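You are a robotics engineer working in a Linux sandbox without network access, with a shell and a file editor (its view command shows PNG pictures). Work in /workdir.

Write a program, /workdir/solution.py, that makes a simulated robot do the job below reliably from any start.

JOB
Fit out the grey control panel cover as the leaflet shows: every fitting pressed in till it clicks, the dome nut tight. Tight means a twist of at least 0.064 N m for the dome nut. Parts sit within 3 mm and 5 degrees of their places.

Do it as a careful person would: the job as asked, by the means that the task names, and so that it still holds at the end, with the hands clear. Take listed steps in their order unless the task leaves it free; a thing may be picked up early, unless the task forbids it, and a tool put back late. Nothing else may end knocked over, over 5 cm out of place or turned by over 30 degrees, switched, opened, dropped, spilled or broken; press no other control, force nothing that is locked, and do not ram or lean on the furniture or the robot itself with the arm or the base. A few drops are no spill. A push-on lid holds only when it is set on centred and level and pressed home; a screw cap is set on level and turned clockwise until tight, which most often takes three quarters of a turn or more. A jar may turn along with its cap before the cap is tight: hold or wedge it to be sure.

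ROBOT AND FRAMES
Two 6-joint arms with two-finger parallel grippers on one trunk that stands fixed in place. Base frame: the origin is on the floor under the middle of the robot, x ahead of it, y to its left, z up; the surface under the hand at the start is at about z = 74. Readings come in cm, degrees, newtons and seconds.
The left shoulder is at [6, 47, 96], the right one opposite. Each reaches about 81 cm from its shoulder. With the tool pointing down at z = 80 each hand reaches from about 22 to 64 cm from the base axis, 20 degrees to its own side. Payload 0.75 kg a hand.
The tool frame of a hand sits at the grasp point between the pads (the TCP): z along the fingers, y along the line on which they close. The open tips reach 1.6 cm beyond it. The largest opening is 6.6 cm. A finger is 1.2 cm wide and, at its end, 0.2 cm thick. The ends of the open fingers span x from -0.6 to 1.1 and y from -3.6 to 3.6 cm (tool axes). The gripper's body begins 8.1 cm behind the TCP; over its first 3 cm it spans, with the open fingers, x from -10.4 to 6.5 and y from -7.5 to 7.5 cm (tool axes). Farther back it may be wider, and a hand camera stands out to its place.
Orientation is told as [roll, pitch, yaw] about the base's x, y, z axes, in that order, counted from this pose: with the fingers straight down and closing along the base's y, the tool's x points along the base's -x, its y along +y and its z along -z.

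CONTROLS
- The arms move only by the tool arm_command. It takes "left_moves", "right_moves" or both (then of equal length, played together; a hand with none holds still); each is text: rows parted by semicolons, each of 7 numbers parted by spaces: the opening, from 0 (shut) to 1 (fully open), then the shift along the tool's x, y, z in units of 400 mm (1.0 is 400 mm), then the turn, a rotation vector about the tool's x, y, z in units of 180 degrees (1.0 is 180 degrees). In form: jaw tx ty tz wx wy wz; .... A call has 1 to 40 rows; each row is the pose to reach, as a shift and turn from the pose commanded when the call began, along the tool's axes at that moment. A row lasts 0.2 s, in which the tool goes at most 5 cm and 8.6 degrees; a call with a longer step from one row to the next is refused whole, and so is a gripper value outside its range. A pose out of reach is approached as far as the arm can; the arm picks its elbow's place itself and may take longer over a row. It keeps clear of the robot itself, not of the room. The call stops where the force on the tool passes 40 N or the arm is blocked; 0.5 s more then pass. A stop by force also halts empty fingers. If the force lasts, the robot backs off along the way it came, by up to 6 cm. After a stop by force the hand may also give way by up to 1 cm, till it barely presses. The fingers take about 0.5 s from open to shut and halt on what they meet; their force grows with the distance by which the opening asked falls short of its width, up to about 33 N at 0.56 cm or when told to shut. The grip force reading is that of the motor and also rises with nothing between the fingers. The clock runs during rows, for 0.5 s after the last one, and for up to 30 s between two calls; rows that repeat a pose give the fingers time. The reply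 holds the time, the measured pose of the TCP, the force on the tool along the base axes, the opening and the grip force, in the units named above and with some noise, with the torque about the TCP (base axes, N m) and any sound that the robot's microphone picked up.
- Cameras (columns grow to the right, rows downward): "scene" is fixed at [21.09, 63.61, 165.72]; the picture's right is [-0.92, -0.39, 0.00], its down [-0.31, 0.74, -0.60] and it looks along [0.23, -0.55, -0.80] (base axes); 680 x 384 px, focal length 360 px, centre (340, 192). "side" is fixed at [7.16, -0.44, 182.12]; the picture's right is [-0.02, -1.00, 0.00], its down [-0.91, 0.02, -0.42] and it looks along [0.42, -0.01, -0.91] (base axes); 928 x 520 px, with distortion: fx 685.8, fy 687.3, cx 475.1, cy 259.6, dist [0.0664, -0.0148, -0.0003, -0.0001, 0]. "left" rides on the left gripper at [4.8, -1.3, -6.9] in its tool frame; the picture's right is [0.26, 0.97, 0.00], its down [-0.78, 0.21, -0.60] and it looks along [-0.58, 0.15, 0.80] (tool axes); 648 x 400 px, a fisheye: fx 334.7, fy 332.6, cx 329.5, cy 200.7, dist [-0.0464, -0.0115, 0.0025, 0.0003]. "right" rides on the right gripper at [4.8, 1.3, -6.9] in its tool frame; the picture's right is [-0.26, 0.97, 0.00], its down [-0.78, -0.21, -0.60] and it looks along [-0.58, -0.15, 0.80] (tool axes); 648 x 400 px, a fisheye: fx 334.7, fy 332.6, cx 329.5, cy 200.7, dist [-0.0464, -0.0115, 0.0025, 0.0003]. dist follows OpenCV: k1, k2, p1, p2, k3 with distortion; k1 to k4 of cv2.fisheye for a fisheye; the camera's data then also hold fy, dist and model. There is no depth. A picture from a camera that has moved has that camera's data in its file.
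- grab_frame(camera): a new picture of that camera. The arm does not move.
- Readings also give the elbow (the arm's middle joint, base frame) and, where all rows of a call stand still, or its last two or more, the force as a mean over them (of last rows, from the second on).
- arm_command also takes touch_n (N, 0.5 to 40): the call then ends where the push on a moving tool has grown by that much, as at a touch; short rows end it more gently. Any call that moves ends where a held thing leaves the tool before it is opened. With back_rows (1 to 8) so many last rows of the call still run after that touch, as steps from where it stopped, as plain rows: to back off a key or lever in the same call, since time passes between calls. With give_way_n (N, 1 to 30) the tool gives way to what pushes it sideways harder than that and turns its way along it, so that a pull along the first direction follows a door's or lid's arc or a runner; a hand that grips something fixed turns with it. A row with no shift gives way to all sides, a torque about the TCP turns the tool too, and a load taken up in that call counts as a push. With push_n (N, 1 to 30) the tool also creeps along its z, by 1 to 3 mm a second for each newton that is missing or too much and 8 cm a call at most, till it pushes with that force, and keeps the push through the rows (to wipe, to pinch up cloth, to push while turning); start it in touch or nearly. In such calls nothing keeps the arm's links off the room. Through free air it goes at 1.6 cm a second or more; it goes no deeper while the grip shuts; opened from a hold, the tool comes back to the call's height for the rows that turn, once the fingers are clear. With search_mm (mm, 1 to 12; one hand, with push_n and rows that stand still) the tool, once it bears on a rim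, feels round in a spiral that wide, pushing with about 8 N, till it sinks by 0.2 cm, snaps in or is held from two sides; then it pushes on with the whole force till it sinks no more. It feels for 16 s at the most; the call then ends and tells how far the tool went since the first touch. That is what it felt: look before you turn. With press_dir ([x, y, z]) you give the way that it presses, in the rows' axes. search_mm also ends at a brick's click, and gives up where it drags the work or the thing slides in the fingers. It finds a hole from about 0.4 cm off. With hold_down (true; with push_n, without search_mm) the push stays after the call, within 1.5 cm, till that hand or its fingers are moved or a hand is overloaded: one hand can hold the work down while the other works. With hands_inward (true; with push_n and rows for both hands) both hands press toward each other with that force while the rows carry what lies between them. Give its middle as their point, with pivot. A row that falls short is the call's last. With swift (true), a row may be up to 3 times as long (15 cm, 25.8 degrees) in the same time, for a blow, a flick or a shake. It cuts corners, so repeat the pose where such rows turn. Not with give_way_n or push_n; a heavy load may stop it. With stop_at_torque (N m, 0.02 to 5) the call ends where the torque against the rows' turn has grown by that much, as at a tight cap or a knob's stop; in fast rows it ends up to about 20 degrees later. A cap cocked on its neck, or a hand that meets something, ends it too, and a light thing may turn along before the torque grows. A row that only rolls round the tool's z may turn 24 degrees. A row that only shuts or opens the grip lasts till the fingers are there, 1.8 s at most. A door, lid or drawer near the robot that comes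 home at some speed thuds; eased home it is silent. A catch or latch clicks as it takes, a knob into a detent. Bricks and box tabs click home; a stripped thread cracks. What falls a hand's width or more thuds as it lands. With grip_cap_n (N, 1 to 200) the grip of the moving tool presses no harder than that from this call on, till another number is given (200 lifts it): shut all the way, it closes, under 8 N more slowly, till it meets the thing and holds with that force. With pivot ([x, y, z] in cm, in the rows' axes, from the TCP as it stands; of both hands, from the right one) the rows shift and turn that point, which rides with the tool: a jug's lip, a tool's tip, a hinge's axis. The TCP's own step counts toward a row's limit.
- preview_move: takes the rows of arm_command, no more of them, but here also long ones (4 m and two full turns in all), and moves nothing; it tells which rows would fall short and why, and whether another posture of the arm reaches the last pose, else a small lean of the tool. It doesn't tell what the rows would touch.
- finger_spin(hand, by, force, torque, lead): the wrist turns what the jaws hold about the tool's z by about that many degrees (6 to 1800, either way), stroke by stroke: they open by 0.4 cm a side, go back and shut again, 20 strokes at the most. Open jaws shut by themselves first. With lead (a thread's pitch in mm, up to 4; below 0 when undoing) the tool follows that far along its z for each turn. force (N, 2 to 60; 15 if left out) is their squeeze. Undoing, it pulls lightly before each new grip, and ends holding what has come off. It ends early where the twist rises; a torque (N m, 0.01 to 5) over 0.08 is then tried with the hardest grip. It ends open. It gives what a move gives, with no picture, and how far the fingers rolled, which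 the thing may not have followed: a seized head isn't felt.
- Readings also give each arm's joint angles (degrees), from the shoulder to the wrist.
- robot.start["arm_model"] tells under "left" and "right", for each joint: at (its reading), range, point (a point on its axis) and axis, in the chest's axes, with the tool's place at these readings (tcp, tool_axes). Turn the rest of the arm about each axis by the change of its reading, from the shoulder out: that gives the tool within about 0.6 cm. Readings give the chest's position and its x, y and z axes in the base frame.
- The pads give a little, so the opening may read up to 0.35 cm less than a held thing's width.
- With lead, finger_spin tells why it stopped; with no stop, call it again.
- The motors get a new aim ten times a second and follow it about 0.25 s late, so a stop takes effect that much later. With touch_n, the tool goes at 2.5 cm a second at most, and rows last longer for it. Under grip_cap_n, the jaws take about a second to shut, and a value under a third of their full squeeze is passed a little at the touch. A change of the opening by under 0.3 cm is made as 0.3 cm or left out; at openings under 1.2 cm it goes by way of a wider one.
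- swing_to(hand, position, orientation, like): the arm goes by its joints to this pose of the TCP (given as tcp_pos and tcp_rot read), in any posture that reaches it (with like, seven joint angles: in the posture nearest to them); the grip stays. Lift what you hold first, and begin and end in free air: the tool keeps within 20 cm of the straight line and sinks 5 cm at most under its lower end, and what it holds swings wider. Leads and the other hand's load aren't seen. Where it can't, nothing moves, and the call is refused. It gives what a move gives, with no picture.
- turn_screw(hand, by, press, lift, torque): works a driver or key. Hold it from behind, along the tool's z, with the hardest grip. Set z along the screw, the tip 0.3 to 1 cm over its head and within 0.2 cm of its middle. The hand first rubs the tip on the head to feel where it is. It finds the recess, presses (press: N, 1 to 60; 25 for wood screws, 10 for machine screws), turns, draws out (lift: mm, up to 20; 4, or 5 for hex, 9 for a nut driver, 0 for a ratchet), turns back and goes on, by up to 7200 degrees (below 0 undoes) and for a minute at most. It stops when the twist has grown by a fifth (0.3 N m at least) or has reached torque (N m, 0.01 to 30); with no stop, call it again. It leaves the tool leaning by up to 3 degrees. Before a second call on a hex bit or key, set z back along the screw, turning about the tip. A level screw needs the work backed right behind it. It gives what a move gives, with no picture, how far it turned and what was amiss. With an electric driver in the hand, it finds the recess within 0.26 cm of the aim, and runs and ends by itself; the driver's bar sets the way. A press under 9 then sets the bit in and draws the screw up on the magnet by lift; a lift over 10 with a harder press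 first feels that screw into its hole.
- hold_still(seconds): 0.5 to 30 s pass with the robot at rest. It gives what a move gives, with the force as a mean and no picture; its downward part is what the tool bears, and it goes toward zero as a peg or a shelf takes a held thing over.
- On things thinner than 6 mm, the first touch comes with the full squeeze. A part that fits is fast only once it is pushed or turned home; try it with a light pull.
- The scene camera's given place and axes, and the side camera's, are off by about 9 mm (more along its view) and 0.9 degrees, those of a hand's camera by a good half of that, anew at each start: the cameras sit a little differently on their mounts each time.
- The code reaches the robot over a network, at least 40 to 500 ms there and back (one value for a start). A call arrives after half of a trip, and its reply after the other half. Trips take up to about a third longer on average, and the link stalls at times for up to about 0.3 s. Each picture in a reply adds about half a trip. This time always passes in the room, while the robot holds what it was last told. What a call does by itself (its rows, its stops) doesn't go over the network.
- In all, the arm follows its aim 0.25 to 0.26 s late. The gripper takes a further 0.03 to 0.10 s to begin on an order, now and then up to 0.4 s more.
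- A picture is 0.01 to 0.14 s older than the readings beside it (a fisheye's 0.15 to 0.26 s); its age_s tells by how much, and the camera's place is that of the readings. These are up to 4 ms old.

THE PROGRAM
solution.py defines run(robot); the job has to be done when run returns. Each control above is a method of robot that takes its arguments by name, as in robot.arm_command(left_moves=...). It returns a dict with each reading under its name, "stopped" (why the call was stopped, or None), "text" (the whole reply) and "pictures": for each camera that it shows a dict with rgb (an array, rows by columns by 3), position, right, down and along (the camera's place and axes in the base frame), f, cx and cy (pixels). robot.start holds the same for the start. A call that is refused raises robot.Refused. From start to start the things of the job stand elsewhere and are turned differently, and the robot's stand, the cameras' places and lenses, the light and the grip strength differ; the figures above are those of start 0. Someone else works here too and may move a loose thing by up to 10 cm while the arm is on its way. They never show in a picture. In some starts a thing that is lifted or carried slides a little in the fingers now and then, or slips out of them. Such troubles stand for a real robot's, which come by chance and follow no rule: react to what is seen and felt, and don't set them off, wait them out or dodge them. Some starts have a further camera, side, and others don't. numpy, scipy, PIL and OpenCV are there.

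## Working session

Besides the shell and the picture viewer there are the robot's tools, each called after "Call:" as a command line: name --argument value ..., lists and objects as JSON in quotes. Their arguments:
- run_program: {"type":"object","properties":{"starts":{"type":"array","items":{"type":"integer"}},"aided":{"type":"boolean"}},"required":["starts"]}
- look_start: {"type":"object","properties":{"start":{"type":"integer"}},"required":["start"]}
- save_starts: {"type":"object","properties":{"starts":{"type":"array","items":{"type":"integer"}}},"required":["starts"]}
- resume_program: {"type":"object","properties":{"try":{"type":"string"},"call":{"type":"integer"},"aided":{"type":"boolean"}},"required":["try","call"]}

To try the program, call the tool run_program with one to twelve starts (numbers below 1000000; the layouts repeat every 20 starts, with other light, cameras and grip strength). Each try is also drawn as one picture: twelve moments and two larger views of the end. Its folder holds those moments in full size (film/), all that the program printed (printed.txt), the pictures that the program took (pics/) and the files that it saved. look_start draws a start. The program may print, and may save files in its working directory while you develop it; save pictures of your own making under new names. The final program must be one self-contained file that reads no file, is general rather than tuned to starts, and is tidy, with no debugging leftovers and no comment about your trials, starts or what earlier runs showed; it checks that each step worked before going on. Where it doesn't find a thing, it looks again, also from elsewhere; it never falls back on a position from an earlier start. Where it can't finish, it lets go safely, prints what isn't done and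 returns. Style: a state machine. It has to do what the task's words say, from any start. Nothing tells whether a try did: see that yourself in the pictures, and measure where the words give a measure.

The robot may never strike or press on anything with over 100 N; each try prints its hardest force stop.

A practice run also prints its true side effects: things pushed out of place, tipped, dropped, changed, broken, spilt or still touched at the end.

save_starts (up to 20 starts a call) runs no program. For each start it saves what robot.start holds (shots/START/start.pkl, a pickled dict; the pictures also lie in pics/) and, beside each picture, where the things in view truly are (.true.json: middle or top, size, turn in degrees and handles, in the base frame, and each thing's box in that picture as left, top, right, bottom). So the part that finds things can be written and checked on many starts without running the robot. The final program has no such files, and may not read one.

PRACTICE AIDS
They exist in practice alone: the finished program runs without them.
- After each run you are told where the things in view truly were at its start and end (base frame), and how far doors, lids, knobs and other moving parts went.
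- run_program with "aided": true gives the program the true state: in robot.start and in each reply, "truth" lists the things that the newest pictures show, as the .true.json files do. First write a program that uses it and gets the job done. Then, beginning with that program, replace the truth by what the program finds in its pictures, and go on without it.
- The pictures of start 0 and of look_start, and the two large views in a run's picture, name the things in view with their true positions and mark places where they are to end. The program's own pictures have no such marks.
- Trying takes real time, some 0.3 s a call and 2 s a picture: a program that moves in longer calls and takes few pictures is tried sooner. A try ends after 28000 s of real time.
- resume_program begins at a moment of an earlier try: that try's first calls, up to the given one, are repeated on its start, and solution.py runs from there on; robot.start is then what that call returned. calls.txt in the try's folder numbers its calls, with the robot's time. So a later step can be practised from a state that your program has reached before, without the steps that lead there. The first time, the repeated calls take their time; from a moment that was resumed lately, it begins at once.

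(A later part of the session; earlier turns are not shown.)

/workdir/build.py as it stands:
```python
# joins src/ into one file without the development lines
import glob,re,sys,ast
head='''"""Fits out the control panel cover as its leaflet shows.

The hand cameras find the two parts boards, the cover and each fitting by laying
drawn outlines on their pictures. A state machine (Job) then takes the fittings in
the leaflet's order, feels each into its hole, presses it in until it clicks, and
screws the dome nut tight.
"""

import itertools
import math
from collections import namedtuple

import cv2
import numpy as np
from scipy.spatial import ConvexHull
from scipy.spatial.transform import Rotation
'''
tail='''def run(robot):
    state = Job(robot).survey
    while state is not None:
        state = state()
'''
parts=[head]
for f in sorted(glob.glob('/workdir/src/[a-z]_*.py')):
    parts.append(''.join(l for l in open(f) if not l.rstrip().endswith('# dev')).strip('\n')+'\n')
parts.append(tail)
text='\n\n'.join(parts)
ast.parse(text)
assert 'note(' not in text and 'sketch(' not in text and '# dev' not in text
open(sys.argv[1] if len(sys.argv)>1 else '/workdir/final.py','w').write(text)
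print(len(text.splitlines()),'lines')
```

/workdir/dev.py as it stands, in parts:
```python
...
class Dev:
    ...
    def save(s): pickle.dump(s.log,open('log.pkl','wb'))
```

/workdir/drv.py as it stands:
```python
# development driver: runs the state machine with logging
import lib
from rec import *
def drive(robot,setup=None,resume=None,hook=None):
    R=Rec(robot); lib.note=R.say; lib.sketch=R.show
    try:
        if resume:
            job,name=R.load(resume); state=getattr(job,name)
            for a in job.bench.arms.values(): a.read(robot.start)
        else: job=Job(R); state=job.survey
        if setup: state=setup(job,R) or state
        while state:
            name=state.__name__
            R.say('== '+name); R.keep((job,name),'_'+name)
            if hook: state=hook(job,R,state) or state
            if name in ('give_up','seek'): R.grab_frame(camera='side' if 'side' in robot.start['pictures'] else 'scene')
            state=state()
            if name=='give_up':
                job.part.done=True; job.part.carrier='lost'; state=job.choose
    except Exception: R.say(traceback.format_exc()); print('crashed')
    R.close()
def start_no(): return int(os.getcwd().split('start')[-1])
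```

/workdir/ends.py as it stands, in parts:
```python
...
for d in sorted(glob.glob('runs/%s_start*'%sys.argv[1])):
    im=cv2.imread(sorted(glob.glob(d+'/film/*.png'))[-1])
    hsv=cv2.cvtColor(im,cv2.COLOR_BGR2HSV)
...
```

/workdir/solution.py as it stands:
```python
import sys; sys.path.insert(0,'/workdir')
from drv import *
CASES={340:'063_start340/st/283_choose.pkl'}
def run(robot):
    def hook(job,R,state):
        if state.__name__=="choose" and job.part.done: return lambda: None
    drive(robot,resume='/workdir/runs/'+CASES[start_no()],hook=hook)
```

```bash
cd /workdir && python3 build.py solution.py && awk 'length>125' solution.py && cp solution.py bak/final_065.py && mkdir -p bak/src_065 && cp src/*.py bak/src_065/ && diff bak/final_059.py solution.py | grep '^[<>]' | cut -c1-140; grep -n -i -E "trial|earlier run|debug|\bdev\b|truth|open\(|pickle|json|start [0-9]|TODO" solution.py
```

```text
2026 lines
<     "stop button": disc(0, 0.935), "window": oblong(0, 1.625, 3.2),
>     "stop button": disc(0, 0.935), "window": oblong(0, 1.625, 3.335),
<     colour = "black side" if "lamp" in kind or kind == "stop button" else LOOKS[kind][0].colour
>     darker = {"stop button": "black side", "window": "grey side"}
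>     colour = "black side" if "lamp" in kind else darker.get(kind, LOOKS[kind][0].colour)
> FLIPPING = (29.5, 12.0)                      # and one where it leans far enough to turn a large fitting over
>         to_hand = (turn(2, heading) @ turn(1, -lean))[:, 2]
>         near_end = to_hand * (1, 1, 0) * (0.0 if part.small or part.round else 0.6 * half[1 - across])
<             tip = middle - depth * (turn(2, heading) @ turn(1, -lean))[:, 2]
<             yield Grasp(heading, lean, tip, 2 * half[across], cost)
>             yield Grasp(heading, lean, middle + near_end - depth * to_hand, 2 * half[across], cost)
<     lean = math.degrees(math.acos(-pose[2, 2]))
>     lean = 180 - tilt_of(pose)
<     standing, *fallen = (shift(z=TABLE) @ rest for rest in part.rests(78))      # a large one topples from there
>     standing, *fallen = (shift(z=TABLE) @ rest for rest in part.rests(74))      # a large one then stands on edge
<     if plan.side is None and not upright(source):
<         stops = [level(*RIGHTING, 0, yaw) @ rest for rest in fallen[:-1] for yaw in (90, -90)]
<         plan, relay = min(((plan_move(part, sides, source, stop, free), stop) for stop in stops),
<                           key=lambda route: route[0].cost)
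>     spot = RIGHTING if part.small else FLIPPING
>     on_side = [level(*spot, 0, yaw) @ rest for rest in fallen[:-1] for yaw in (90, -90)]
>     on_head = [level(*FLIPPING, 0, yaw) @ fallen[-1] for yaw in (0, 180)]
>     for stops in (on_side, on_head) if math.dist(source[:2, 3], FLIPPING) > 1.5 else (on_side,):
>         if plan.side is None and not upright(source):
>             plan, relay = min(((plan_move(part, sides, source, stop, free), stop) for stop in stops),
>                               key=lambda route: route[0].cost)
>         if abs(pose[2, 2]) > 0.98 and pose[2, 3] < BOARD_TOP - 0.3:      # on the bare table, nearly flat means flat
>             flat = Rotation.align_vectors([(0, 0, pose[2, 2])], [pose[:3, 2]])[0].as_matrix() @ pose[:3, :3]
>             pose = frame(flat, apply(pose, part.core) - flat @ part.core)
<             view = self.overlook(pose, CRUISE, 0, aside)
>             view = self.overlook(pose, CRUISE, 0.5 * max(COVER_TOP - pose[2, 3], 0.0), aside)
<         return self.choose if part.small or upright(self.relay) else self.seek
>         return self.choose
```

Call:
run_program --starts '[363,366,369,372,374,376,378,379,380,382,385,391]' --aided false

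```text
start 363: the program ran to its end; ended at 1042 s after 571 calls; force stops 0; side effects: none; picture: runs/065_start363/film.png
truly, at the start (base frame, cm): stop collar middle [55.8, -36.5, 76.2], turned -83.0 degrees; display bezel middle [59.7, 42.8, 76.2], turned -92.0 degrees; vent grille middle [59.3, 32.3, 76.2], turned -92.0 degrees; vent grille middle [62.3, -23.4, 76.2], turned -83.0 degrees; lamp lens middle [55.2, -22.8, 76.4], turned -83.0 degrees; lamp lens middle [52.3, 31.0, 76.4], turned -92.0 degrees; lamp lens middle [52.5, 36.5, 76.4], turned -92.0 degrees; push key middle [47.0, 32.2, 76.2], turned -92.0 degrees; push key middle [50.1, -24.4, 76.2], turned -83.0 degrees; rubber grommet middle [52.7, 43.5, 76.2], turned -92.0 degrees; rubber grommet middle [55.9, -28.7, 76.2], turned -83.0 degrees; cable gland middle [46.8, 38.7, 76.5], turned -92.0 degrees; push rivet middle [42.0, 31.9, 76.0], turned -92.0 degrees; push rivet middle [42.0, 36.9, 76.0], turned -92.0 degrees; push rivet middle [45.0, -24.5, 76.0], turned -83.0 degrees; push rivet middle [45.6, -29.4, 76.0], turned -83.0 degrees
truly, at the end (base frame, cm): stop collar middle [48.1, -3.9, 79.2], turned -85.0 degrees; display bezel middle [58.7, 5.0, 79.2], turned -90.0 degrees; vent grille middle [58.7, 14.5, 79.2], turned -90.0 degrees; vent grille middle [58.7, -4.5, 79.2], turned -90.0 degrees; lamp lens middle [52.7, 9.5, 79.4], turned -31.0 degrees; lamp lens middle [52.7, 5.0, 79.4], turned -110.0 degrees; lamp lens middle [52.7, 0.5, 79.4], turned -129.0 degrees; push key middle [47.1, 7.6, 79.2], turned -90.0 degrees; push key middle [47.1, 2.4, 79.2], turned -90.0 degrees; rubber grommet middle [53.3, 18.5, 79.3], turned -119.0 degrees; rubber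 grommet middle [53.3, -8.5, 79.3], turned -68.0 degrees; cable gland middle [48.1, 14.1, 79.5], turned -90.0 degrees; push rivet middle [61.1, 19.8, 79.1], turned -99.0 degrees; push rivet middle [45.5, 19.9, 79.1], turned -110.0 degrees; push rivet middle [61.0, -9.8, 79.1], turned -60.0 degrees; push rivet middle [45.4, -9.7, 79.1], turned -61.0 degrees
The gland has sprung out; pressing it in again.
All fittings are in and the dome nut is tight.

start 366: the program ran to its end; ended at 1239 s after 595 calls; force stops 1, the hardest at 40 N; side effects: none; picture: runs/065_start366/film.png
truly, at the start (base frame, cm): stop collar middle [52.0, -35.9, 76.2], turned -91.0 degrees; display bezel middle [55.4, 46.9, 76.2], turned -77.0 degrees; vent grille middle [57.7, 36.7, 76.2], turned -77.0 degrees; vent grille middle [60.2, -23.9, 76.2], turned -91.0 degrees; lamp lens middle [53.3, -22.2, 76.4], turned -91.0 degrees; lamp lens middle [51.2, 33.7, 76.4], turned -77.0 degrees; lamp lens middle [50.0, 39.1, 76.4], turned -77.0 degrees; push key middle [45.8, 33.5, 76.2], turned -77.0 degrees; push key middle [47.9, -23.1, 76.2], turned -91.0 degrees; rubber grommet middle [48.5, 45.9, 76.2], turned -77.0 degrees; rubber grommet middle [53.1, -28.2, 76.2], turned -91.0 degrees; cable gland middle [44.0, 39.8, 76.5], turned -77.0 degrees; push rivet middle [41.0, 31.9, 76.0], turned -77.0 degrees; push rivet middle [39.7, 36.8, 76.0], turned -77.0 degrees; push rivet middle [43.0, -22.5, 76.0], turned -91.0 degrees; push rivet middle [42.9, -27.5, 76.0], turned -91.0 degrees
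truly, at the end (base frame, cm): stop collar middle [48.1, -4.0, 79.2], turned -92.0 degrees; display bezel middle [58.7, 5.0, 79.2], turned -90.0 degrees; vent grille middle [58.7, 14.5, 79.2], turned -90.0 degrees; vent grille middle [58.7, -4.5, 79.2], turned -90.0 degrees; lamp lens middle [52.7, 9.5, 79.4], turned -39.0 degrees; lamp lens middle [52.7, 5.0, 79.4], turned -100.0 degrees; lamp lens middle [52.7, 0.5, 79.4], turned -130.0 degrees; push key middle [47.1, 7.7, 79.2], turned -90.0 degrees; push key middle [47.1, 2.4, 79.2], turned -90.0 degrees; rubber grommet middle [53.3, 18.5, 79.3], turned -99.0 degrees; rubber grommet middle [53.3, -8.5, 79.3], turned -73.0 degrees; cable gland middle [48.1, 14.1, 79.6], turned -90.0 degrees; push rivet middle [61.1, 19.8, 79.1], turned -81.0 degrees; push rivet middle [45.5, 19.8, 79.1], turned -101.0 degrees; push rivet middle [61.1, -9.8, 79.1], turned -63.0 degrees; push rivet middle [45.5, -9.8, 79.1], turned -79.0 degrees
The gland has sprung out; pressing it in again.
All fittings are in and the dome nut is tight.

start 369: the program ran to its end; ended at 1152 s after 574 calls; force stops 0; side effects: none; picture: runs/065_start369/film.png
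truly, at the start (base frame, cm): stop collar middle [56.6, -40.3, 76.2], turned -84.0 degrees; display bezel middle [51.3, 49.9, 76.2], turned -61.0 degrees; vent grille middle [56.3, 40.7, 76.2], turned -61.0 degrees; vent grille middle [63.4, -27.4, 76.2], turned -84.0 degrees; lamp lens middle [56.2, -26.6, 76.4], turned -84.0 degrees; lamp lens middle [50.9, 36.0, 76.4], turned -61.0 degrees; lamp lens middle [48.3, 40.9, 76.4], turned -61.0 degrees; push key middle [45.8, 34.4, 76.2], turned -61.0 degrees; push key middle [51.1, -28.1, 76.2], turned -84.0 degrees; rubber grommet middle [44.9, 47.0, 76.2], turned -61.0 degrees; rubber grommet middle [56.8, -32.5, 76.2], turned -84.0 degrees; cable gland middle [42.3, 39.9, 76.5], turned -61.0 degrees; push rivet middle [41.6, 31.5, 76.0], turned -61.0 degrees; push rivet middle [39.1, 35.8, 76.0], turned -61.0 degrees; push rivet middle [46.0, -28.1, 76.0], turned -84.0 degrees; push rivet middle [46.5, -33.1, 76.0], turned -84.0 degrees
truly, at the end (base frame, cm): stop collar middle [48.2, -4.0, 79.2], turned -85.0 degrees; display bezel middle [58.8, 5.0, 79.2], turned -90.0 degrees; vent grille middle [58.8, 14.5, 79.2], turned -90.0 degrees; vent grille middle [58.7, -4.5, 79.2], turned -90.0 degrees; lamp lens middle [52.8, 9.5, 79.4], turned -31.0 degrees; lamp lens middle [52.8, 5.0, 79.4], turned -86.0 degrees; lamp lens middle [52.8, 0.5, 79.4], turned -81.0 degrees; push key middle [47.2, 7.6, 79.2], turned -90.0 degrees; push key middle [47.2, 2.4, 79.3], turned -90.0 degrees; rubber grommet middle [53.4, 18.5, 79.3], turned -94.0 degrees; rubber grommet middle [53.3, -8.5, 79.3], turned -65.0 degrees; cable gland middle [48.2, 14.0, 79.5], turned -90.0 degrees; push rivet middle [61.2, 19.8,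 79.1], turned -72.0 degrees; push rivet middle [45.6, 19.8, 79.1], turned -80.0 degrees; push rivet middle [61.1, -9.8, 79.1], turned -60.0 degrees; push rivet middle [45.5, -9.8, 79.1], turned -59.0 degrees
The gland has sprung out; pressing it in again.
All fittings are in and the dome nut is tight.

start 372: the program ran to its end; ended at 1148 s after 602 calls; force stops 1, the hardest at 42 N; side effects: none; picture: runs/065_start372/film.png
truly, at the start (base frame, cm): stop collar middle [39.9, -36.9, 76.2], turned -107.0 degrees; display bezel middle [64.9, 43.4, 76.2], turned -89.0 degrees; vent grille middle [65.1, 32.9, 76.2], turned -89.0 degrees; vent grille middle [51.2, -27.7, 76.2], turned -107.0 degrees; lamp lens middle [45.0, -24.1, 76.4], turned -107.0 degrees; lamp lens middle [58.1, 31.2, 76.4], turned -89.0 degrees; lamp lens middle [58.0, 36.7, 76.4], turned -89.0 degrees; push key middle [52.8, 32.1, 76.2], turned -89.0 degrees; push key middle [39.6, -23.5, 76.2], turned -107.0 degrees; rubber grommet middle [57.9, 43.7, 76.2], turned -89.0 degrees; rubber grommet middle [43.2, -29.9, 76.2], turned -107.0 degrees; cable gland middle [52.3, 38.6, 76.5], turned -89.0 degrees; push rivet middle [47.8, 31.6, 76.0], turned -89.0 degrees; push rivet middle [47.5, 36.6, 76.0], turned -89.0 degrees; push rivet middle [35.0, -21.5, 76.0], turned -107.0 degrees; push rivet middle [33.5, -26.3, 76.0], turned -107.0 degrees
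truly, at the end (base frame, cm): stop collar middle [48.1, -4.0, 79.2], turned -90.0 degrees; display bezel middle [58.8, 5.0, 79.2], turned -90.0 degrees; vent grille middle [58.8, 14.5, 79.2], turned -90.0 degrees; vent grille middle [58.7, -4.5, 79.2], turned -90.0 degrees; lamp lens middle [52.8, 9.5, 79.4], turned -60.0 degrees; lamp lens middle [52.8, 5.0, 79.4], turned -109.0 degrees; lamp lens middle [52.7, 0.5, 79.4], turned -121.0 degrees; push key middle [47.2, 7.6, 79.2], turned -90.0 degrees; push key middle [47.2, 2.4, 79.2], turned -90.0 degrees; rubber grommet middle [53.4, 18.5, 79.3], turned -107.0 degrees; rubber grommet middle [53.3, -8.5, 79.3], turned -85.0 degrees; cable gland middle [48.1, 14.0, 79.5], turned -90.0 degrees; push rivet middle [61.2, 19.8, 79.1], turned -91.0 degrees; push rivet middle [45.6, 19.8, 79.1], turned -109.0 degrees; push rivet middle [61.1, -9.8, 79.1], turned -135.0 degrees; push rivet middle [45.5, -9.8, 79.1], turned -99.0 degrees
The gland has sprung out; pressing it in again.
The gland has sprung out; pressing it in again.
The window isn't in the hand; looking for it.
All fittings are in and the dome nut is tight.

start 374: the program ran to its end; ended at 1231 s after 647 calls; force stops 2, the hardest at 42 N; side effects: none; picture: runs/065_start374/film.png
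truly, at the start (base frame, cm): stop collar middle [52.2, -37.0, 76.2], turned -86.0 degrees; display bezel middle [59.9, 47.2, 76.2], turned -96.0 degrees; vent grille middle [58.8, 36.8, 76.2], turned -96.0 degrees; vent grille middle [59.4, -24.3, 76.2], turned -86.0 degrees; lamp lens middle [52.3, -23.3, 76.4], turned -86.0 degrees; lamp lens middle [51.7, 35.9, 76.4], turned -96.0 degrees; lamp lens middle [52.3, 41.4, 76.4], turned -96.0 degrees; push key middle [46.6, 37.4, 76.2], turned -96.0 degrees; push key middle [47.0, -24.7, 76.2], turned -86.0 degrees; rubber grommet middle [53.0, 48.4, 76.2], turned -96.0 degrees; rubber grommet middle [52.7, -29.3, 76.2], turned -86.0 degrees; cable gland middle [46.8, 44.0, 76.5], turned -96.0 degrees; push rivet middle [41.5, 37.4, 76.0], turned -96.0 degrees; push rivet middle [41.8, 42.4, 76.0], turned -96.0 degrees; push rivet middle [42.0, -24.5, 76.0], turned -86.0 degrees; push rivet middle [42.4, -29.5, 76.0], turned -86.0 degrees
truly, at the end (base frame, cm): stop collar middle [48.1, -4.0, 79.2], turned -86.0 degrees; display bezel middle [58.7, 5.0, 79.2], turned -90.0 degrees; vent grille middle [58.7, 14.5, 79.2], turned -89.0 degrees; vent grille middle [58.7, -4.5, 79.2], turned -91.0 degrees; lamp lens middle [52.7, 9.5, 79.4], turned -30.0 degrees; lamp lens middle [52.7, 5.0, 79.4], turned -121.0 degrees; lamp lens middle [52.7, 0.5, 79.4], turned -121.0 degrees; push key middle [47.1, 7.7, 79.2], turned -90.0 degrees; push key middle [47.1, 2.4, 79.3], turned -90.0 degrees; rubber grommet middle [53.3, 18.5, 79.3], turned -113.0 degrees; rubber grommet middle [53.3, -8.5, 79.3], turned -73.0 degrees; cable gland middle [48.1, 14.0, 79.5], turned -88.0 degrees; push rivet middle [61.1, 19.8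, 79.1], turned -110.0 degrees; push rivet middle [45.5, 19.8, 79.1], turned -120.0 degrees; push rivet middle [61.1, -9.8, 79.1], turned -59.0 degrees; push rivet middle [45.5, -9.8, 79.1], turned -70.0 degrees
The bezel isn't where it was; looking for it.
The gland has sprung out; pressing it in again.
The gland has sprung out; pressing it in again.
The gland has sprung out; pressing it in again.
All fittings are in and the dome nut is tight.

start 376: the program ran to its end; ended at 1163 s after 637 calls; force stops 0; side effects: none; picture: runs/065_start376/film.png
truly, at the start (base frame, cm): stop collar middle [50.2, -35.6, 76.2], turned -92.0 degrees; display bezel middle [63.3, 46.4, 76.2], turned -100.0 degrees; vent grille middle [61.4, 36.0, 76.2], turned -100.0 degrees; vent grille middle [58.5, -23.7, 76.2], turned -92.0 degrees; lamp lens middle [51.6, -22.0, 76.4], turned -92.0 degrees; lamp lens middle [54.3, 35.8, 76.4], turned -100.0 degrees; lamp lens middle [55.2, 41.2, 76.4], turned -100.0 degrees; push key middle [49.2, 37.7, 76.2], turned -100.0 degrees; push key middle [46.2, -22.8, 76.2], turned -92.0 degrees; rubber grommet middle [56.5, 48.1, 76.2], turned -100.0 degrees; rubber grommet middle [51.4, -28.0, 76.2], turned -92.0 degrees; cable gland middle [50.0, 44.2, 76.5], turned -100.0 degrees; push rivet middle [44.2, 38.1, 76.0], turned -100.0 degrees; push rivet middle [44.9, 43.1, 76.0], turned -100.0 degrees; push rivet middle [41.3, -22.2, 76.0], turned -92.0 degrees; push rivet middle [41.1, -27.2, 76.0], turned -92.0 degrees
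truly, at the end (base frame, cm): stop collar middle [48.2, -4.0, 79.2], turned -84.0 degrees; display bezel middle [58.8, 5.0, 79.2], turned -90.0 degrees; vent grille middle [58.8, 14.5, 79.2], turned -90.0 degrees; vent grille middle [58.8, -4.5, 79.2], turned -90.0 degrees; lamp lens middle [52.8, 9.5, 79.4], turned -39.0 degrees; lamp lens middle [52.8, 5.0, 79.4], turned -132.0 degrees; lamp lens middle [52.8, 0.5, 79.4], turned -128.0 degrees; push key middle [47.2, 7.6, 79.2], turned -90.0 degrees; push key middle [47.2, 2.4, 79.2], turned -90.0 degrees; rubber grommet middle [53.4, 18.5, 79.3], turned -133.0 degrees; rubber grommet middle [53.4, -8.5, 79.3], turned -72.0 degrees; cable gland middle [48.2, 14.0, 79.5], turned -88.0 degrees; push rivet middle [61.2, 19.8, 79.1], turned -112.0 degrees; push rivet middle [45.6, 19.8, 79.1], turned -129.0 degrees; push rivet middle [61.1, -9.8, 79.1], turned -65.0 degrees; push rivet middle [45.5, -9.8, 79.1], turned -79.0 degrees
The gland has sprung out; pressing it in again.
The gland has sprung out; pressing it in again.
The gland has sprung out; pressing it in again.
All fittings are in and the dome nut is tight.

start 378: the program ran to its end; ended at 1007 s after 529 calls; force stops 0; side effects: none; picture: runs/065_start378/film.png
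truly, at the start (base frame, cm): stop collar middle [46.8, -38.9, 76.2], turned -64.0 degrees; display bezel middle [59.0, 44.5, 76.2], turned -103.0 degrees; vent grille middle [56.6, 34.3, 76.2], turned -103.0 degrees; vent grille middle [48.7, -24.4, 76.2], turned -64.0 degrees; lamp lens middle [41.7, -26.2, 76.4], turned -64.0 degrees; lamp lens middle [49.4, 34.4, 76.4], turned -103.0 degrees; lamp lens middle [50.7, 39.8, 76.4], turned -103.0 degrees; push key middle [44.5, 36.6, 76.2], turned -103.0 degrees; push key middle [37.4, -29.4, 76.2], turned -64.0 degrees; rubber grommet middle [52.3, 46.6, 76.2], turned -103.0 degrees; rubber grommet middle [44.4, -31.5, 76.2], turned -64.0 degrees; cable gland middle [45.6, 43.0, 76.5], turned -103.0 degrees; push rivet middle [39.5, 37.3, 76.0], turned -103.0 degrees; push rivet middle [40.5, 42.2, 76.0], turned -103.0 degrees; push rivet middle [32.7, -31.1, 76.0], turned -64.0 degrees; push rivet middle [34.9, -35.6, 76.0], turned -64.0 degrees
truly, at the end (base frame, cm): stop collar middle [48.1, -4.0, 79.2], turned -90.0 degrees; display bezel middle [58.7, 5.0, 79.2], turned -90.0 degrees; vent grille middle [58.7, 14.5, 79.2], turned -90.0 degrees; vent grille middle [58.7, -4.5, 79.2], turned -90.0 degrees; lamp lens middle [52.7, 9.5, 79.4], turned -8.0 degrees; lamp lens middle [52.7, 5.0, 79.4], turned -129.0 degrees; lamp lens middle [52.7, 0.5, 79.4], turned -149.0 degrees; push key middle [47.1, 7.6, 79.2], turned -90.0 degrees; push key middle [47.1, 2.4, 79.2], turned -90.0 degrees; rubber grommet middle [53.3, 18.5, 79.3], turned -130.0 degrees; rubber grommet middle [53.3, -8.5, 79.3], turned -50.0 degrees; cable gland middle [48.1, 14.0, 79.6], turned -90.0 degrees; push rivet middle [61.1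, 19.8, 79.1], turned -91.0 degrees; push rivet middle [45.5, 19.8, 79.1], turned -130.0 degrees; push rivet middle [61.1, -9.8, 79.1], turned -87.0 degrees; push rivet middle [45.5, -9.8, 79.1], turned -40.0 degrees
The gland has sprung out; pressing it in again.
All fittings are in and the dome nut is tight.

start 379: the program ran to its end; ended at 1084 s after 598 calls; force stops 0; side effects: none; picture: runs/065_start379/film.png
truly, at the start (base frame, cm): stop collar middle [46.6, -39.6, 76.2], turned -93.0 degrees; display bezel middle [62.7, 43.0, 76.2], turned -113.0 degrees; vent grille middle [58.6, 33.4, 76.2], turned -113.0 degrees; vent grille middle [55.3, -27.9, 76.2], turned -93.0 degrees; lamp lens middle [48.4, -26.0, 76.4], turned -93.0 degrees; lamp lens middle [51.6, 34.7, 76.4], turned -113.0 degrees; lamp lens middle [53.7, 39.8, 76.4], turned -113.0 degrees; push key middle [47.1, 37.7, 76.2], turned -113.0 degrees; push key middle [43.1, -26.7, 76.2], turned -93.0 degrees; rubber grommet middle [56.4, 46.2, 76.2], turned -113.0 degrees; rubber grommet middle [48.1, -32.0, 76.2], turned -93.0 degrees; cable gland middle [49.3, 43.8, 76.5], turned -113.0 degrees; push rivet middle [42.3, 39.1, 76.0], turned -113.0 degrees; push rivet middle [44.1, 43.8, 76.0], turned -113.0 degrees; push rivet middle [38.1, -25.9, 76.0], turned -93.0 degrees; push rivet middle [37.8, -30.9, 76.0], turned -93.0 degrees
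truly, at the end (base frame, cm): stop collar middle [48.0, -3.9, 79.2], turned -86.0 degrees; display bezel middle [58.6, 5.1, 79.2], turned -90.0 degrees; vent grille middle [58.6, 14.6, 79.2], turned -90.0 degrees; vent grille middle [58.6, -4.4, 79.2], turned -90.0 degrees; lamp lens middle [52.6, 9.6, 79.4], turned -40.0 degrees; lamp lens middle [52.6, 5.1, 79.4], turned -139.0 degrees; lamp lens middle [52.6, 0.6, 79.4], turned -160.0 degrees; push key middle [47.0, 7.7, 79.2], turned -90.0 degrees; push key middle [47.0, 2.4, 79.2], turned -90.0 degrees; rubber grommet middle [53.2, 18.6, 79.3], turned -143.0 degrees; rubber grommet middle [53.2, -8.4, 79.3], turned -72.0 degrees; cable gland middle [48.0, 14.1, 79.5], turned -88.0 degrees; push rivet middle [61.0, 19.9, 79.1], turned -130.0 degrees; push rivet middle [45.4, 19.9, 79.1], turned -140.0 degrees; push rivet middle [61.0, -9.7, 79.1], turned -64.0 degrees; push rivet middle [45.4, -9.7, 79.1], turned -80.0 degrees
The gland has sprung out; pressing it in again.
The gland has sprung out; pressing it in again.
All fittings are in and the dome nut is tight.

start 380: the program ran to its end; ended at 1108 s after 589 calls; force stops 1, the hardest at 40 N; side effects: none; picture: runs/065_start380/film.png
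truly, at the start (base frame, cm): stop collar middle [51.7, -39.4, 76.2], turned -89.0 degrees; display bezel middle [58.4, 46.4, 76.2], turned -90.0 degrees; vent grille middle [58.4, 35.9, 76.2], turned -90.0 degrees; vent grille middle [59.4, -27.0, 76.2], turned -89.0 degrees; lamp lens middle [52.3, -25.6, 76.4], turned -89.0 degrees; lamp lens middle [51.3, 34.5, 76.4], turned -90.0 degrees; lamp lens middle [51.4, 40.0, 76.4], turned -90.0 degrees; push key middle [46.0, 35.5, 76.2], turned -90.0 degrees; push key middle [47.1, -26.8, 76.2], turned -89.0 degrees; rubber grommet middle [51.4, 47.0, 76.2], turned -90.0 degrees; rubber grommet middle [52.5, -31.6, 76.2], turned -89.0 degrees; cable gland middle [45.7, 42.0, 76.5], turned -90.0 degrees; push rivet middle [41.0, 35.0, 76.0], turned -90.0 degrees; push rivet middle [40.9, 40.0, 76.0], turned -90.0 degrees; push rivet middle [42.0, -26.4, 76.0], turned -89.0 degrees; push rivet middle [42.2, -31.4, 76.0], turned -89.0 degrees
truly, at the end (base frame, cm): stop collar middle [48.1, -4.0, 79.2], turned -83.0 degrees; display bezel middle [58.7, 5.0, 79.2], turned -90.0 degrees; vent grille middle [58.8, 14.5, 79.2], turned -90.0 degrees; vent grille middle [58.7, -4.5, 79.2], turned -91.0 degrees; lamp lens middle [52.8, 9.5, 79.4], turned -31.0 degrees; lamp lens middle [52.7, 5.0, 79.4], turned -120.0 degrees; lamp lens middle [52.7, 0.5, 79.4], turned -122.0 degrees; push key middle [47.2, 7.6, 79.2], turned -90.0 degrees; push key middle [47.1, 2.4, 79.3], turned -90.0 degrees; rubber grommet middle [53.4, 18.5, 79.3], turned -121.0 degrees; rubber grommet middle [53.3, -8.5, 79.3], turned -73.0 degrees; cable gland middle [48.2, 14.0, 79.5], turned -88.0 degrees; push rivet middle [61.2, 19.7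, 79.1], turned -99.0 degrees; push rivet middle [45.6, 19.8, 79.1], turned -110.0 degrees; push rivet middle [61.1, -9.9, 79.1], turned -60.0 degrees; push rivet middle [45.5, -9.8, 79.1], turned -70.0 degrees
The gland has sprung out; pressing it in again.
All fittings are in and the dome nut is tight.

start 382: the program ran to its end; ended at 1178 s after 566 calls; force stops 0; side effects: none; picture: runs/065_start382/film.png
truly, at the start (base frame, cm): stop collar middle [54.1, -33.5, 76.2], turned -91.0 degrees; display bezel middle [55.1, 43.2, 76.2], turned -88.0 degrees; vent grille middle [55.5, 32.7, 76.2], turned -88.0 degrees; vent grille middle [62.2, -21.4, 76.2], turned -91.0 degrees; lamp lens middle [55.3, -19.8, 76.4], turned -91.0 degrees; lamp lens middle [48.5, 31.0, 76.4], turned -88.0 degrees; lamp lens middle [48.3, 36.5, 76.4], turned -88.0 degrees; push key middle [43.2, 31.8, 76.2], turned -88.0 degrees; push key middle [49.9, -20.8, 76.2], turned -91.0 degrees; rubber grommet middle [48.0, 43.5, 76.2], turned -88.0 degrees; rubber grommet middle [55.2, -25.8, 76.2], turned -91.0 degrees; cable gland middle [42.5, 38.3, 76.5], turned -88.0 degrees; push rivet middle [38.2, 31.1, 76.0], turned -88.0 degrees; push rivet middle [37.8, 36.1, 76.0], turned -88.0 degrees; push rivet middle [45.0, -20.2, 76.0], turned -91.0 degrees; push rivet middle [44.9, -25.2, 76.0], turned -91.0 degrees
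truly, at the end (base frame, cm): stop collar middle [48.2, -4.1, 79.2], turned -85.0 degrees; display bezel middle [58.8, 5.0, 79.2], turned -90.0 degrees; vent grille middle [58.8, 14.5, 79.2], turned -89.0 degrees; vent grille middle [58.8, -4.5, 79.2], turned -91.0 degrees; lamp lens middle [52.8, 9.5, 79.4], turned -40.0 degrees; lamp lens middle [52.8, 5.0, 79.4], turned -111.0 degrees; lamp lens middle [52.8, 0.5, 79.4], turned -106.0 degrees; push key middle [47.2, 7.6, 79.2], turned -90.0 degrees; push key middle [47.2, 2.3, 79.2], turned -90.0 degrees; rubber grommet middle [53.4, 18.5, 79.3], turned -108.0 degrees; rubber grommet middle [53.4, -8.5, 79.3], turned -75.0 degrees; cable gland middle [48.2, 14.0, 79.5], turned -90.0 degrees; push rivet middle [61.2, 19.8, 79.1], turned -92.0 degrees; push rivet middle [45.6, 19.8, 79.1], turned -99.0 degrees; push rivet middle [61.2, -9.8, 79.1], turned -79.0 degrees; push rivet middle [45.6, -9.8, 79.1], turned -80.0 degrees
The gland has sprung out; pressing it in again.
All fittings are in and the dome nut is tight.

start 385: the program ran to its end; ended at 1118 s after 563 calls; force stops 1, the hardest at 40 N; side effects: none; picture: runs/065_start385/film.png
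truly, at the start (base frame, cm): stop collar middle [41.7, -37.7, 76.2], turned -109.0 degrees; display bezel middle [54.0, 42.9, 76.2], turned -86.0 degrees; vent grille middle [54.7, 32.5, 76.2], turned -86.0 degrees; vent grille middle [53.2, -28.7, 76.2], turned -109.0 degrees; lamp lens middle [47.1, -25.0, 76.4], turned -109.0 degrees; lamp lens middle [47.8, 30.5, 76.4], turned -86.0 degrees; lamp lens middle [47.4, 36.0, 76.4], turned -86.0 degrees; push key middle [42.5, 31.1, 76.2], turned -86.0 degrees; push key middle [41.7, -24.3, 76.2], turned -109.0 degrees; rubber grommet middle [47.0, 43.0, 76.2], turned -86.0 degrees; rubber grommet middle [45.1, -30.7, 76.2], turned -109.0 degrees; cable gland middle [41.6, 37.6, 76.5], turned -86.0 degrees; push rivet middle [37.5, 30.3, 76.0], turned -86.0 degrees; push rivet middle [37.0, 35.2, 76.0], turned -86.0 degrees; push rivet middle [37.2, -22.2, 76.0], turned -109.0 degrees; push rivet middle [35.6, -26.9, 76.0], turned -109.0 degrees
truly, at the end (base frame, cm): stop collar middle [48.1, -3.9, 79.2], turned -90.0 degrees; display bezel middle [58.7, 5.1, 79.2], turned -90.0 degrees; vent grille middle [58.7, 14.6, 79.2], turned -90.0 degrees; vent grille middle [58.6, -4.4, 79.2], turned -90.0 degrees; lamp lens middle [52.7, 9.6, 79.4], turned -61.0 degrees; lamp lens middle [52.7, 5.1, 79.4], turned -109.0 degrees; lamp lens middle [52.6, 0.6, 79.4], turned -101.0 degrees; push key middle [47.1, 7.7, 79.2], turned -90.0 degrees; push key middle [47.0, 2.4, 79.2], turned -90.0 degrees; rubber grommet middle [53.3, 18.6, 79.3], turned -105.0 degrees; rubber grommet middle [53.2, -8.4, 79.3], turned -89.0 degrees; cable gland middle [48.0, 14.1, 79.5], turned -90.0 degrees; push rivet middle [61.1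, 19.9, 79.1], turned -110.0 degrees; push rivet middle [45.5, 19.9, 79.1], turned -100.0 degrees; push rivet middle [61.0, -9.7, 79.1], turned -90.0 degrees; push rivet middle [45.4, -9.7, 79.1], turned -99.0 degrees
The gland has sprung out; pressing it in again.
All fittings are in and the dome nut is tight.

start 391: the program ran to its end; ended at 1343 s after 599 calls; force stops 3, the hardest at 40 N; side effects: none; picture: runs/065_start391/film.png
truly, at the start (base frame, cm): stop collar middle [44.0, -35.3, 76.2], turned -96.0 degrees; display bezel middle [56.0, 44.4, 76.2], turned -106.0 degrees; vent grille middle [53.1, 34.3, 76.2], turned -106.0 degrees; vent grille middle [53.2, -24.0, 76.2], turned -96.0 degrees; lamp lens middle [46.4, -21.8, 76.4], turned -96.0 degrees; lamp lens middle [46.0, 34.7, 76.4], turned -106.0 degrees; lamp lens middle [47.5, 40.0, 76.4], turned -106.0 degrees; push key middle [41.2, 37.2, 76.2], turned -106.0 degrees; push key middle [41.0, -22.3, 76.2], turned -96.0 degrees; rubber grommet middle [49.4, 46.8, 76.2], turned -106.0 degrees; rubber grommet middle [45.8, -27.8, 76.2], turned -96.0 degrees; cable gland middle [42.6, 43.5, 76.5], turned -106.0 degrees; push rivet middle [36.2, 38.1, 76.0], turned -106.0 degrees; push rivet middle [37.4, 42.9, 76.0], turned -106.0 degrees; push rivet middle [36.1, -21.3, 76.0], turned -96.0 degrees; push rivet middle [35.6, -26.3, 76.0], turned -96.0 degrees
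truly, at the end (base frame, cm): stop collar middle [48.2, -4.1, 79.2], turned -84.0 degrees; display bezel middle [58.8, 5.0, 79.2], turned -90.0 degrees; vent grille middle [58.8, 14.5, 79.2], turned -90.0 degrees; vent grille middle [58.8, -4.5, 79.2], turned -90.0 degrees; lamp lens middle [52.8, 9.5, 79.4], turned -51.0 degrees; lamp lens middle [52.8, 5.0, 79.4], turned -130.0 degrees; lamp lens middle [52.8, 0.5, 79.4], turned -161.0 degrees; push key middle [47.2, 7.6, 79.2], turned -90.0 degrees; push key middle [47.2, 2.3, 79.3], turned -90.0 degrees; rubber grommet middle [53.4, 18.5, 79.3], turned -143.0 degrees; rubber grommet middle [53.4, -8.5, 79.3], turned -75.0 degrees; cable gland middle [48.1, 14.0, 79.5], turned -90.0 degrees; push rivet middle [61.2, 19.8, 79.1], turned -83.0 degrees; push rivet middle [45.6, 19.8, 79.1], turned -129.0 degrees; push rivet middle [61.2, -9.8, 79.1], turned -120.0 degrees; push rivet middle [45.6, -9.8, 79.1], turned -90.0 degrees
The bezel won't go in as it is held; taking it afresh.
The gland has sprung out; pressing it in again.
All fittings are in and the dome nut is tight.
```

```bash
cd /workdir && python3 - <<'EOF'
import glob,cv2,numpy as np,os
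T=[]
for d in sorted(glob.glob('runs/065_start*')):
    f=sorted(glob.glob(d+'/pics/*_left.png'),key=lambda f:int(os.path.basename(f).split('_')[0]))
    im=cv2.imread(sorted(glob.glob(d+'/film/*.png'))[-1]); h,w=im.shape[:2]
    hsv=cv2.cvtColor(im,cv2.COLOR_BGR2HSV)
    cx,cy=int(w*0.55),int(h*0.50)
    t=im[cy-int(h*.17):cy+int(h*.17),cx-int(w*.115):cx+int(w*.115)]
    t=cv2.resize(t,(400,333),interpolation=cv2.INTER_CUBIC); cv2.putText(t,d.split('start')[1],(5,25),0,0.8,(0,255,255),2); T.append(t)
cv2.imwrite('v/a.png',np.vstack([np.hstack(T[i:i+4]) for i in range(0,12,4)]))
EOF
cmp solution.py runs/065_start391/solution.py && echo same
```

```text
same
```

View /workdir/v/a.png

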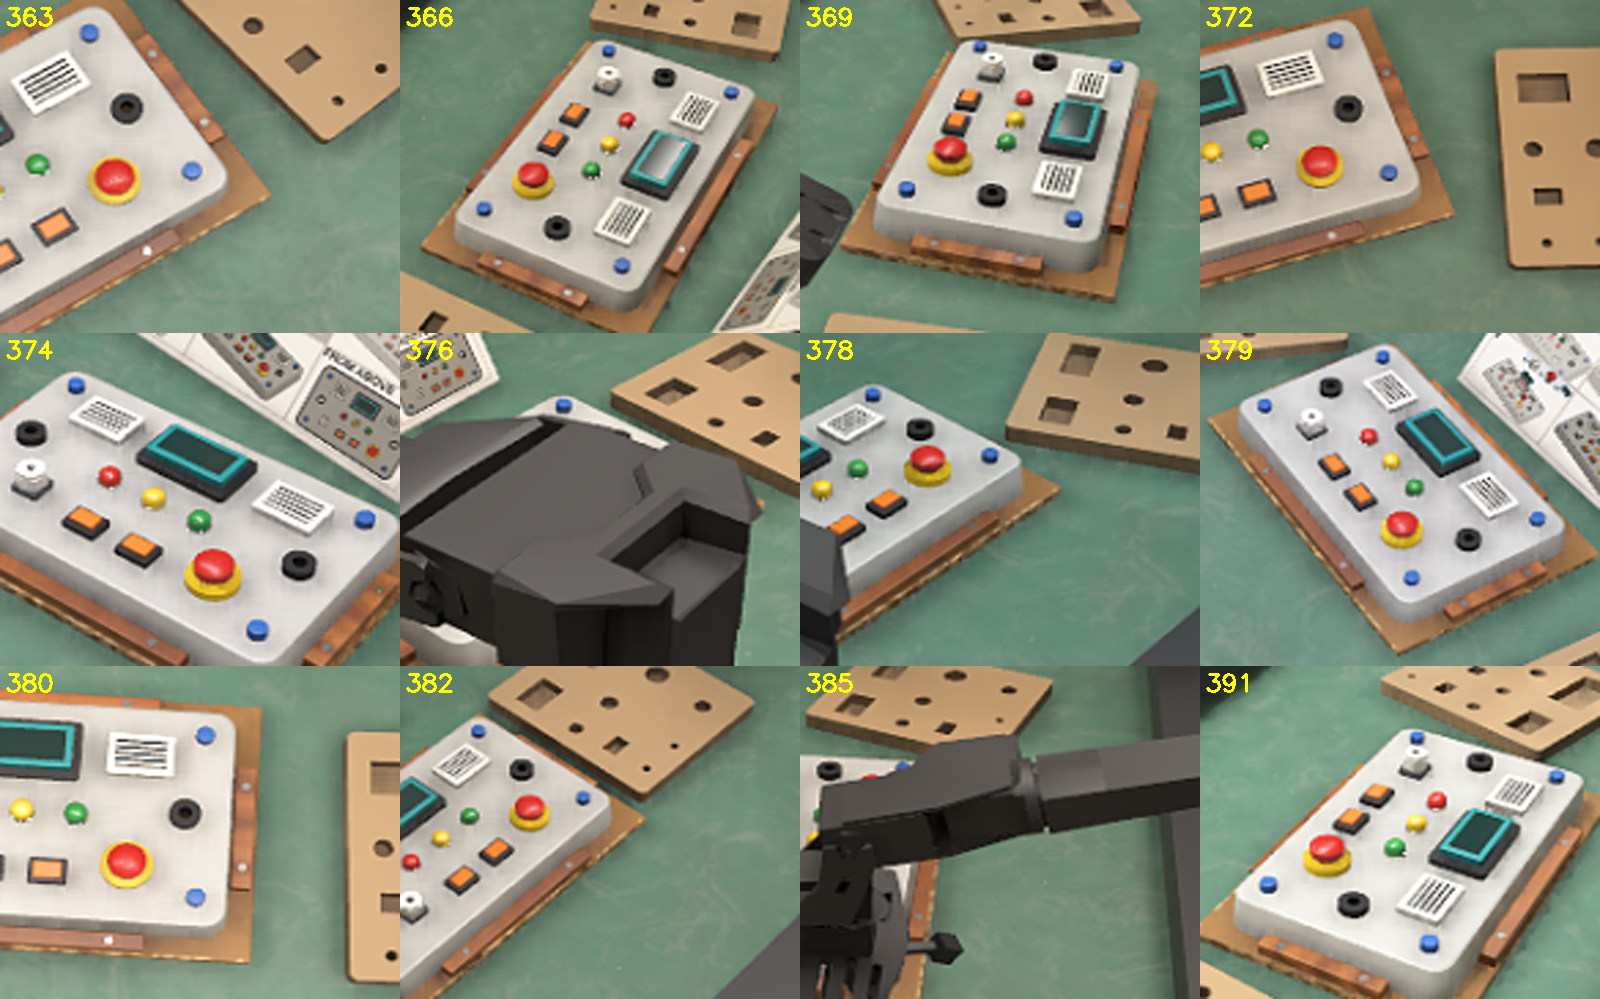

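```bash
cd /workdir && cmp solution.py bak/final_065.py && echo same && ls -d runs/065_* && for d in runs/065_start*; do echo $d; ls $d/pics/*.png | sort | tail -n 5 | xargs -n1 basename | tr '\n' ' '; echo; done; ls runs/065_start363
```

```text
same
runs/065_start363
runs/065_start366
runs/065_start369
runs/065_start372
runs/065_start374
runs/065_start376
runs/065_start378
runs/065_start379
runs/065_start380
runs/065_start382
runs/065_start385
runs/065_start391
runs/065_start363
594_left.png 611_left.png 614_left.png 618_right.png 625_right.png 
runs/065_start366
622_left.png 640_left.png 643_left.png 646_left.png 650_right.png 
runs/065_start369
597_left.png 614_left.png 617_left.png 621_right.png 628_right.png 
runs/065_start372
620_left.png 630_left.png 636_left.png 653_left.png 656_left.png 
runs/065_start374
672_left.png 675_left.png 683_left.png 698_left.png 701_left.png 
runs/065_start376
655_right.png 665_left.png 672_left.png 688_left.png 691_left.png 
runs/065_start378
545_right.png 555_left.png 562_left.png 578_left.png 581_left.png 
runs/065_start379
616_right.png 625_left.png 633_left.png 648_left.png 651_left.png 
runs/065_start380
603_right.png 612_left.png 618_left.png 638_left.png 641_left.png 
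runs/065_start382
582_right.png 593_left.png 600_left.png 618_left.png 621_left.png 
runs/065_start385
580_right.png 589_left.png 598_left.png 613_left.png 616_left.png 
runs/065_start391
618_right.png 627_left.png 635_left.png 651_left.png 654_left.png 
calls.txt
film
film.png
pics
printed.txt
solution.py
```

```bash
cd /workdir && for d in runs/065_start*; do echo "== $d"; tail -n 14 $d/printed.txt; done | cut -c1-200
```

```text
== runs/065_start363
The gland has sprung out; pressing it in again.
All fittings are in and the dome nut is tight.
== runs/065_start366
The gland has sprung out; pressing it in again.
All fittings are in and the dome nut is tight.
== runs/065_start369
The gland has sprung out; pressing it in again.
All fittings are in and the dome nut is tight.
== runs/065_start372
The gland has sprung out; pressing it in again.
The gland has sprung out; pressing it in again.
The window isn't in the hand; looking for it.
All fittings are in and the dome nut is tight.
== runs/065_start374
The bezel isn't where it was; looking for it.
The gland has sprung out; pressing it in again.
The gland has sprung out; pressing it in again.
The gland has sprung out; pressing it in again.
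All fittings are in and the dome nut is tight.
== runs/065_start376
The gland has sprung out; pressing it in again.
The gland has sprung out; pressing it in again.
The gland has sprung out; pressing it in again.
All fittings are in and the dome nut is tight.
== runs/065_start378
The gland has sprung out; pressing it in again.
All fittings are in and the dome nut is tight.
== runs/065_start379
The gland has sprung out; pressing it in again.
The gland has sprung out; pressing it in again.
All fittings are in and the dome nut is tight.
== runs/065_start380
The gland has sprung out; pressing it in again.
All fittings are in and the dome nut is tight.
== runs/065_start382
The gland has sprung out; pressing it in again.
All fittings are in and the dome nut is tight.
== runs/065_start385
The gland has sprung out; pressing it in again.
All fittings are in and the dome nut is tight.
== runs/065_start391
The bezel won't go in as it is held; taking it afresh.
The gland has sprung out; pressing it in again.
All fittings are in and the dome nut is tight.
```

```bash
cd /workdir && cat > /tmp/m.py <<'E'
import glob,sys
from PIL import Image, ImageDraw
st=[363,372,376,378,380,382,385]
W,H=648,400
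rows=[]
for s in st:
    fs=sorted(glob.glob(f'runs/065_start{s}/pics/*_left.png'))[-2:]
    rows.append((s,fs))
for name,part in (('v/end1.png',rows[:4]),('v/end2.png',rows[4:])):
    im=Image.new('RGB',(2*W,H*len(part)))
    d=ImageDraw.Draw(im)
    for i,(s,fs) in enumerate(part):
        for j,f in enumerate(fs):
            im.paste(Image.open(f).convert('RGB'),(j*W,i*H))
            d.text((j*W+5,i*H+5),f'{s} {f.split("/")[-1]}',fill=(255,255,0))
    im.save(name)
E
python3 /tmp/m.py
```

```text
(no output)
```

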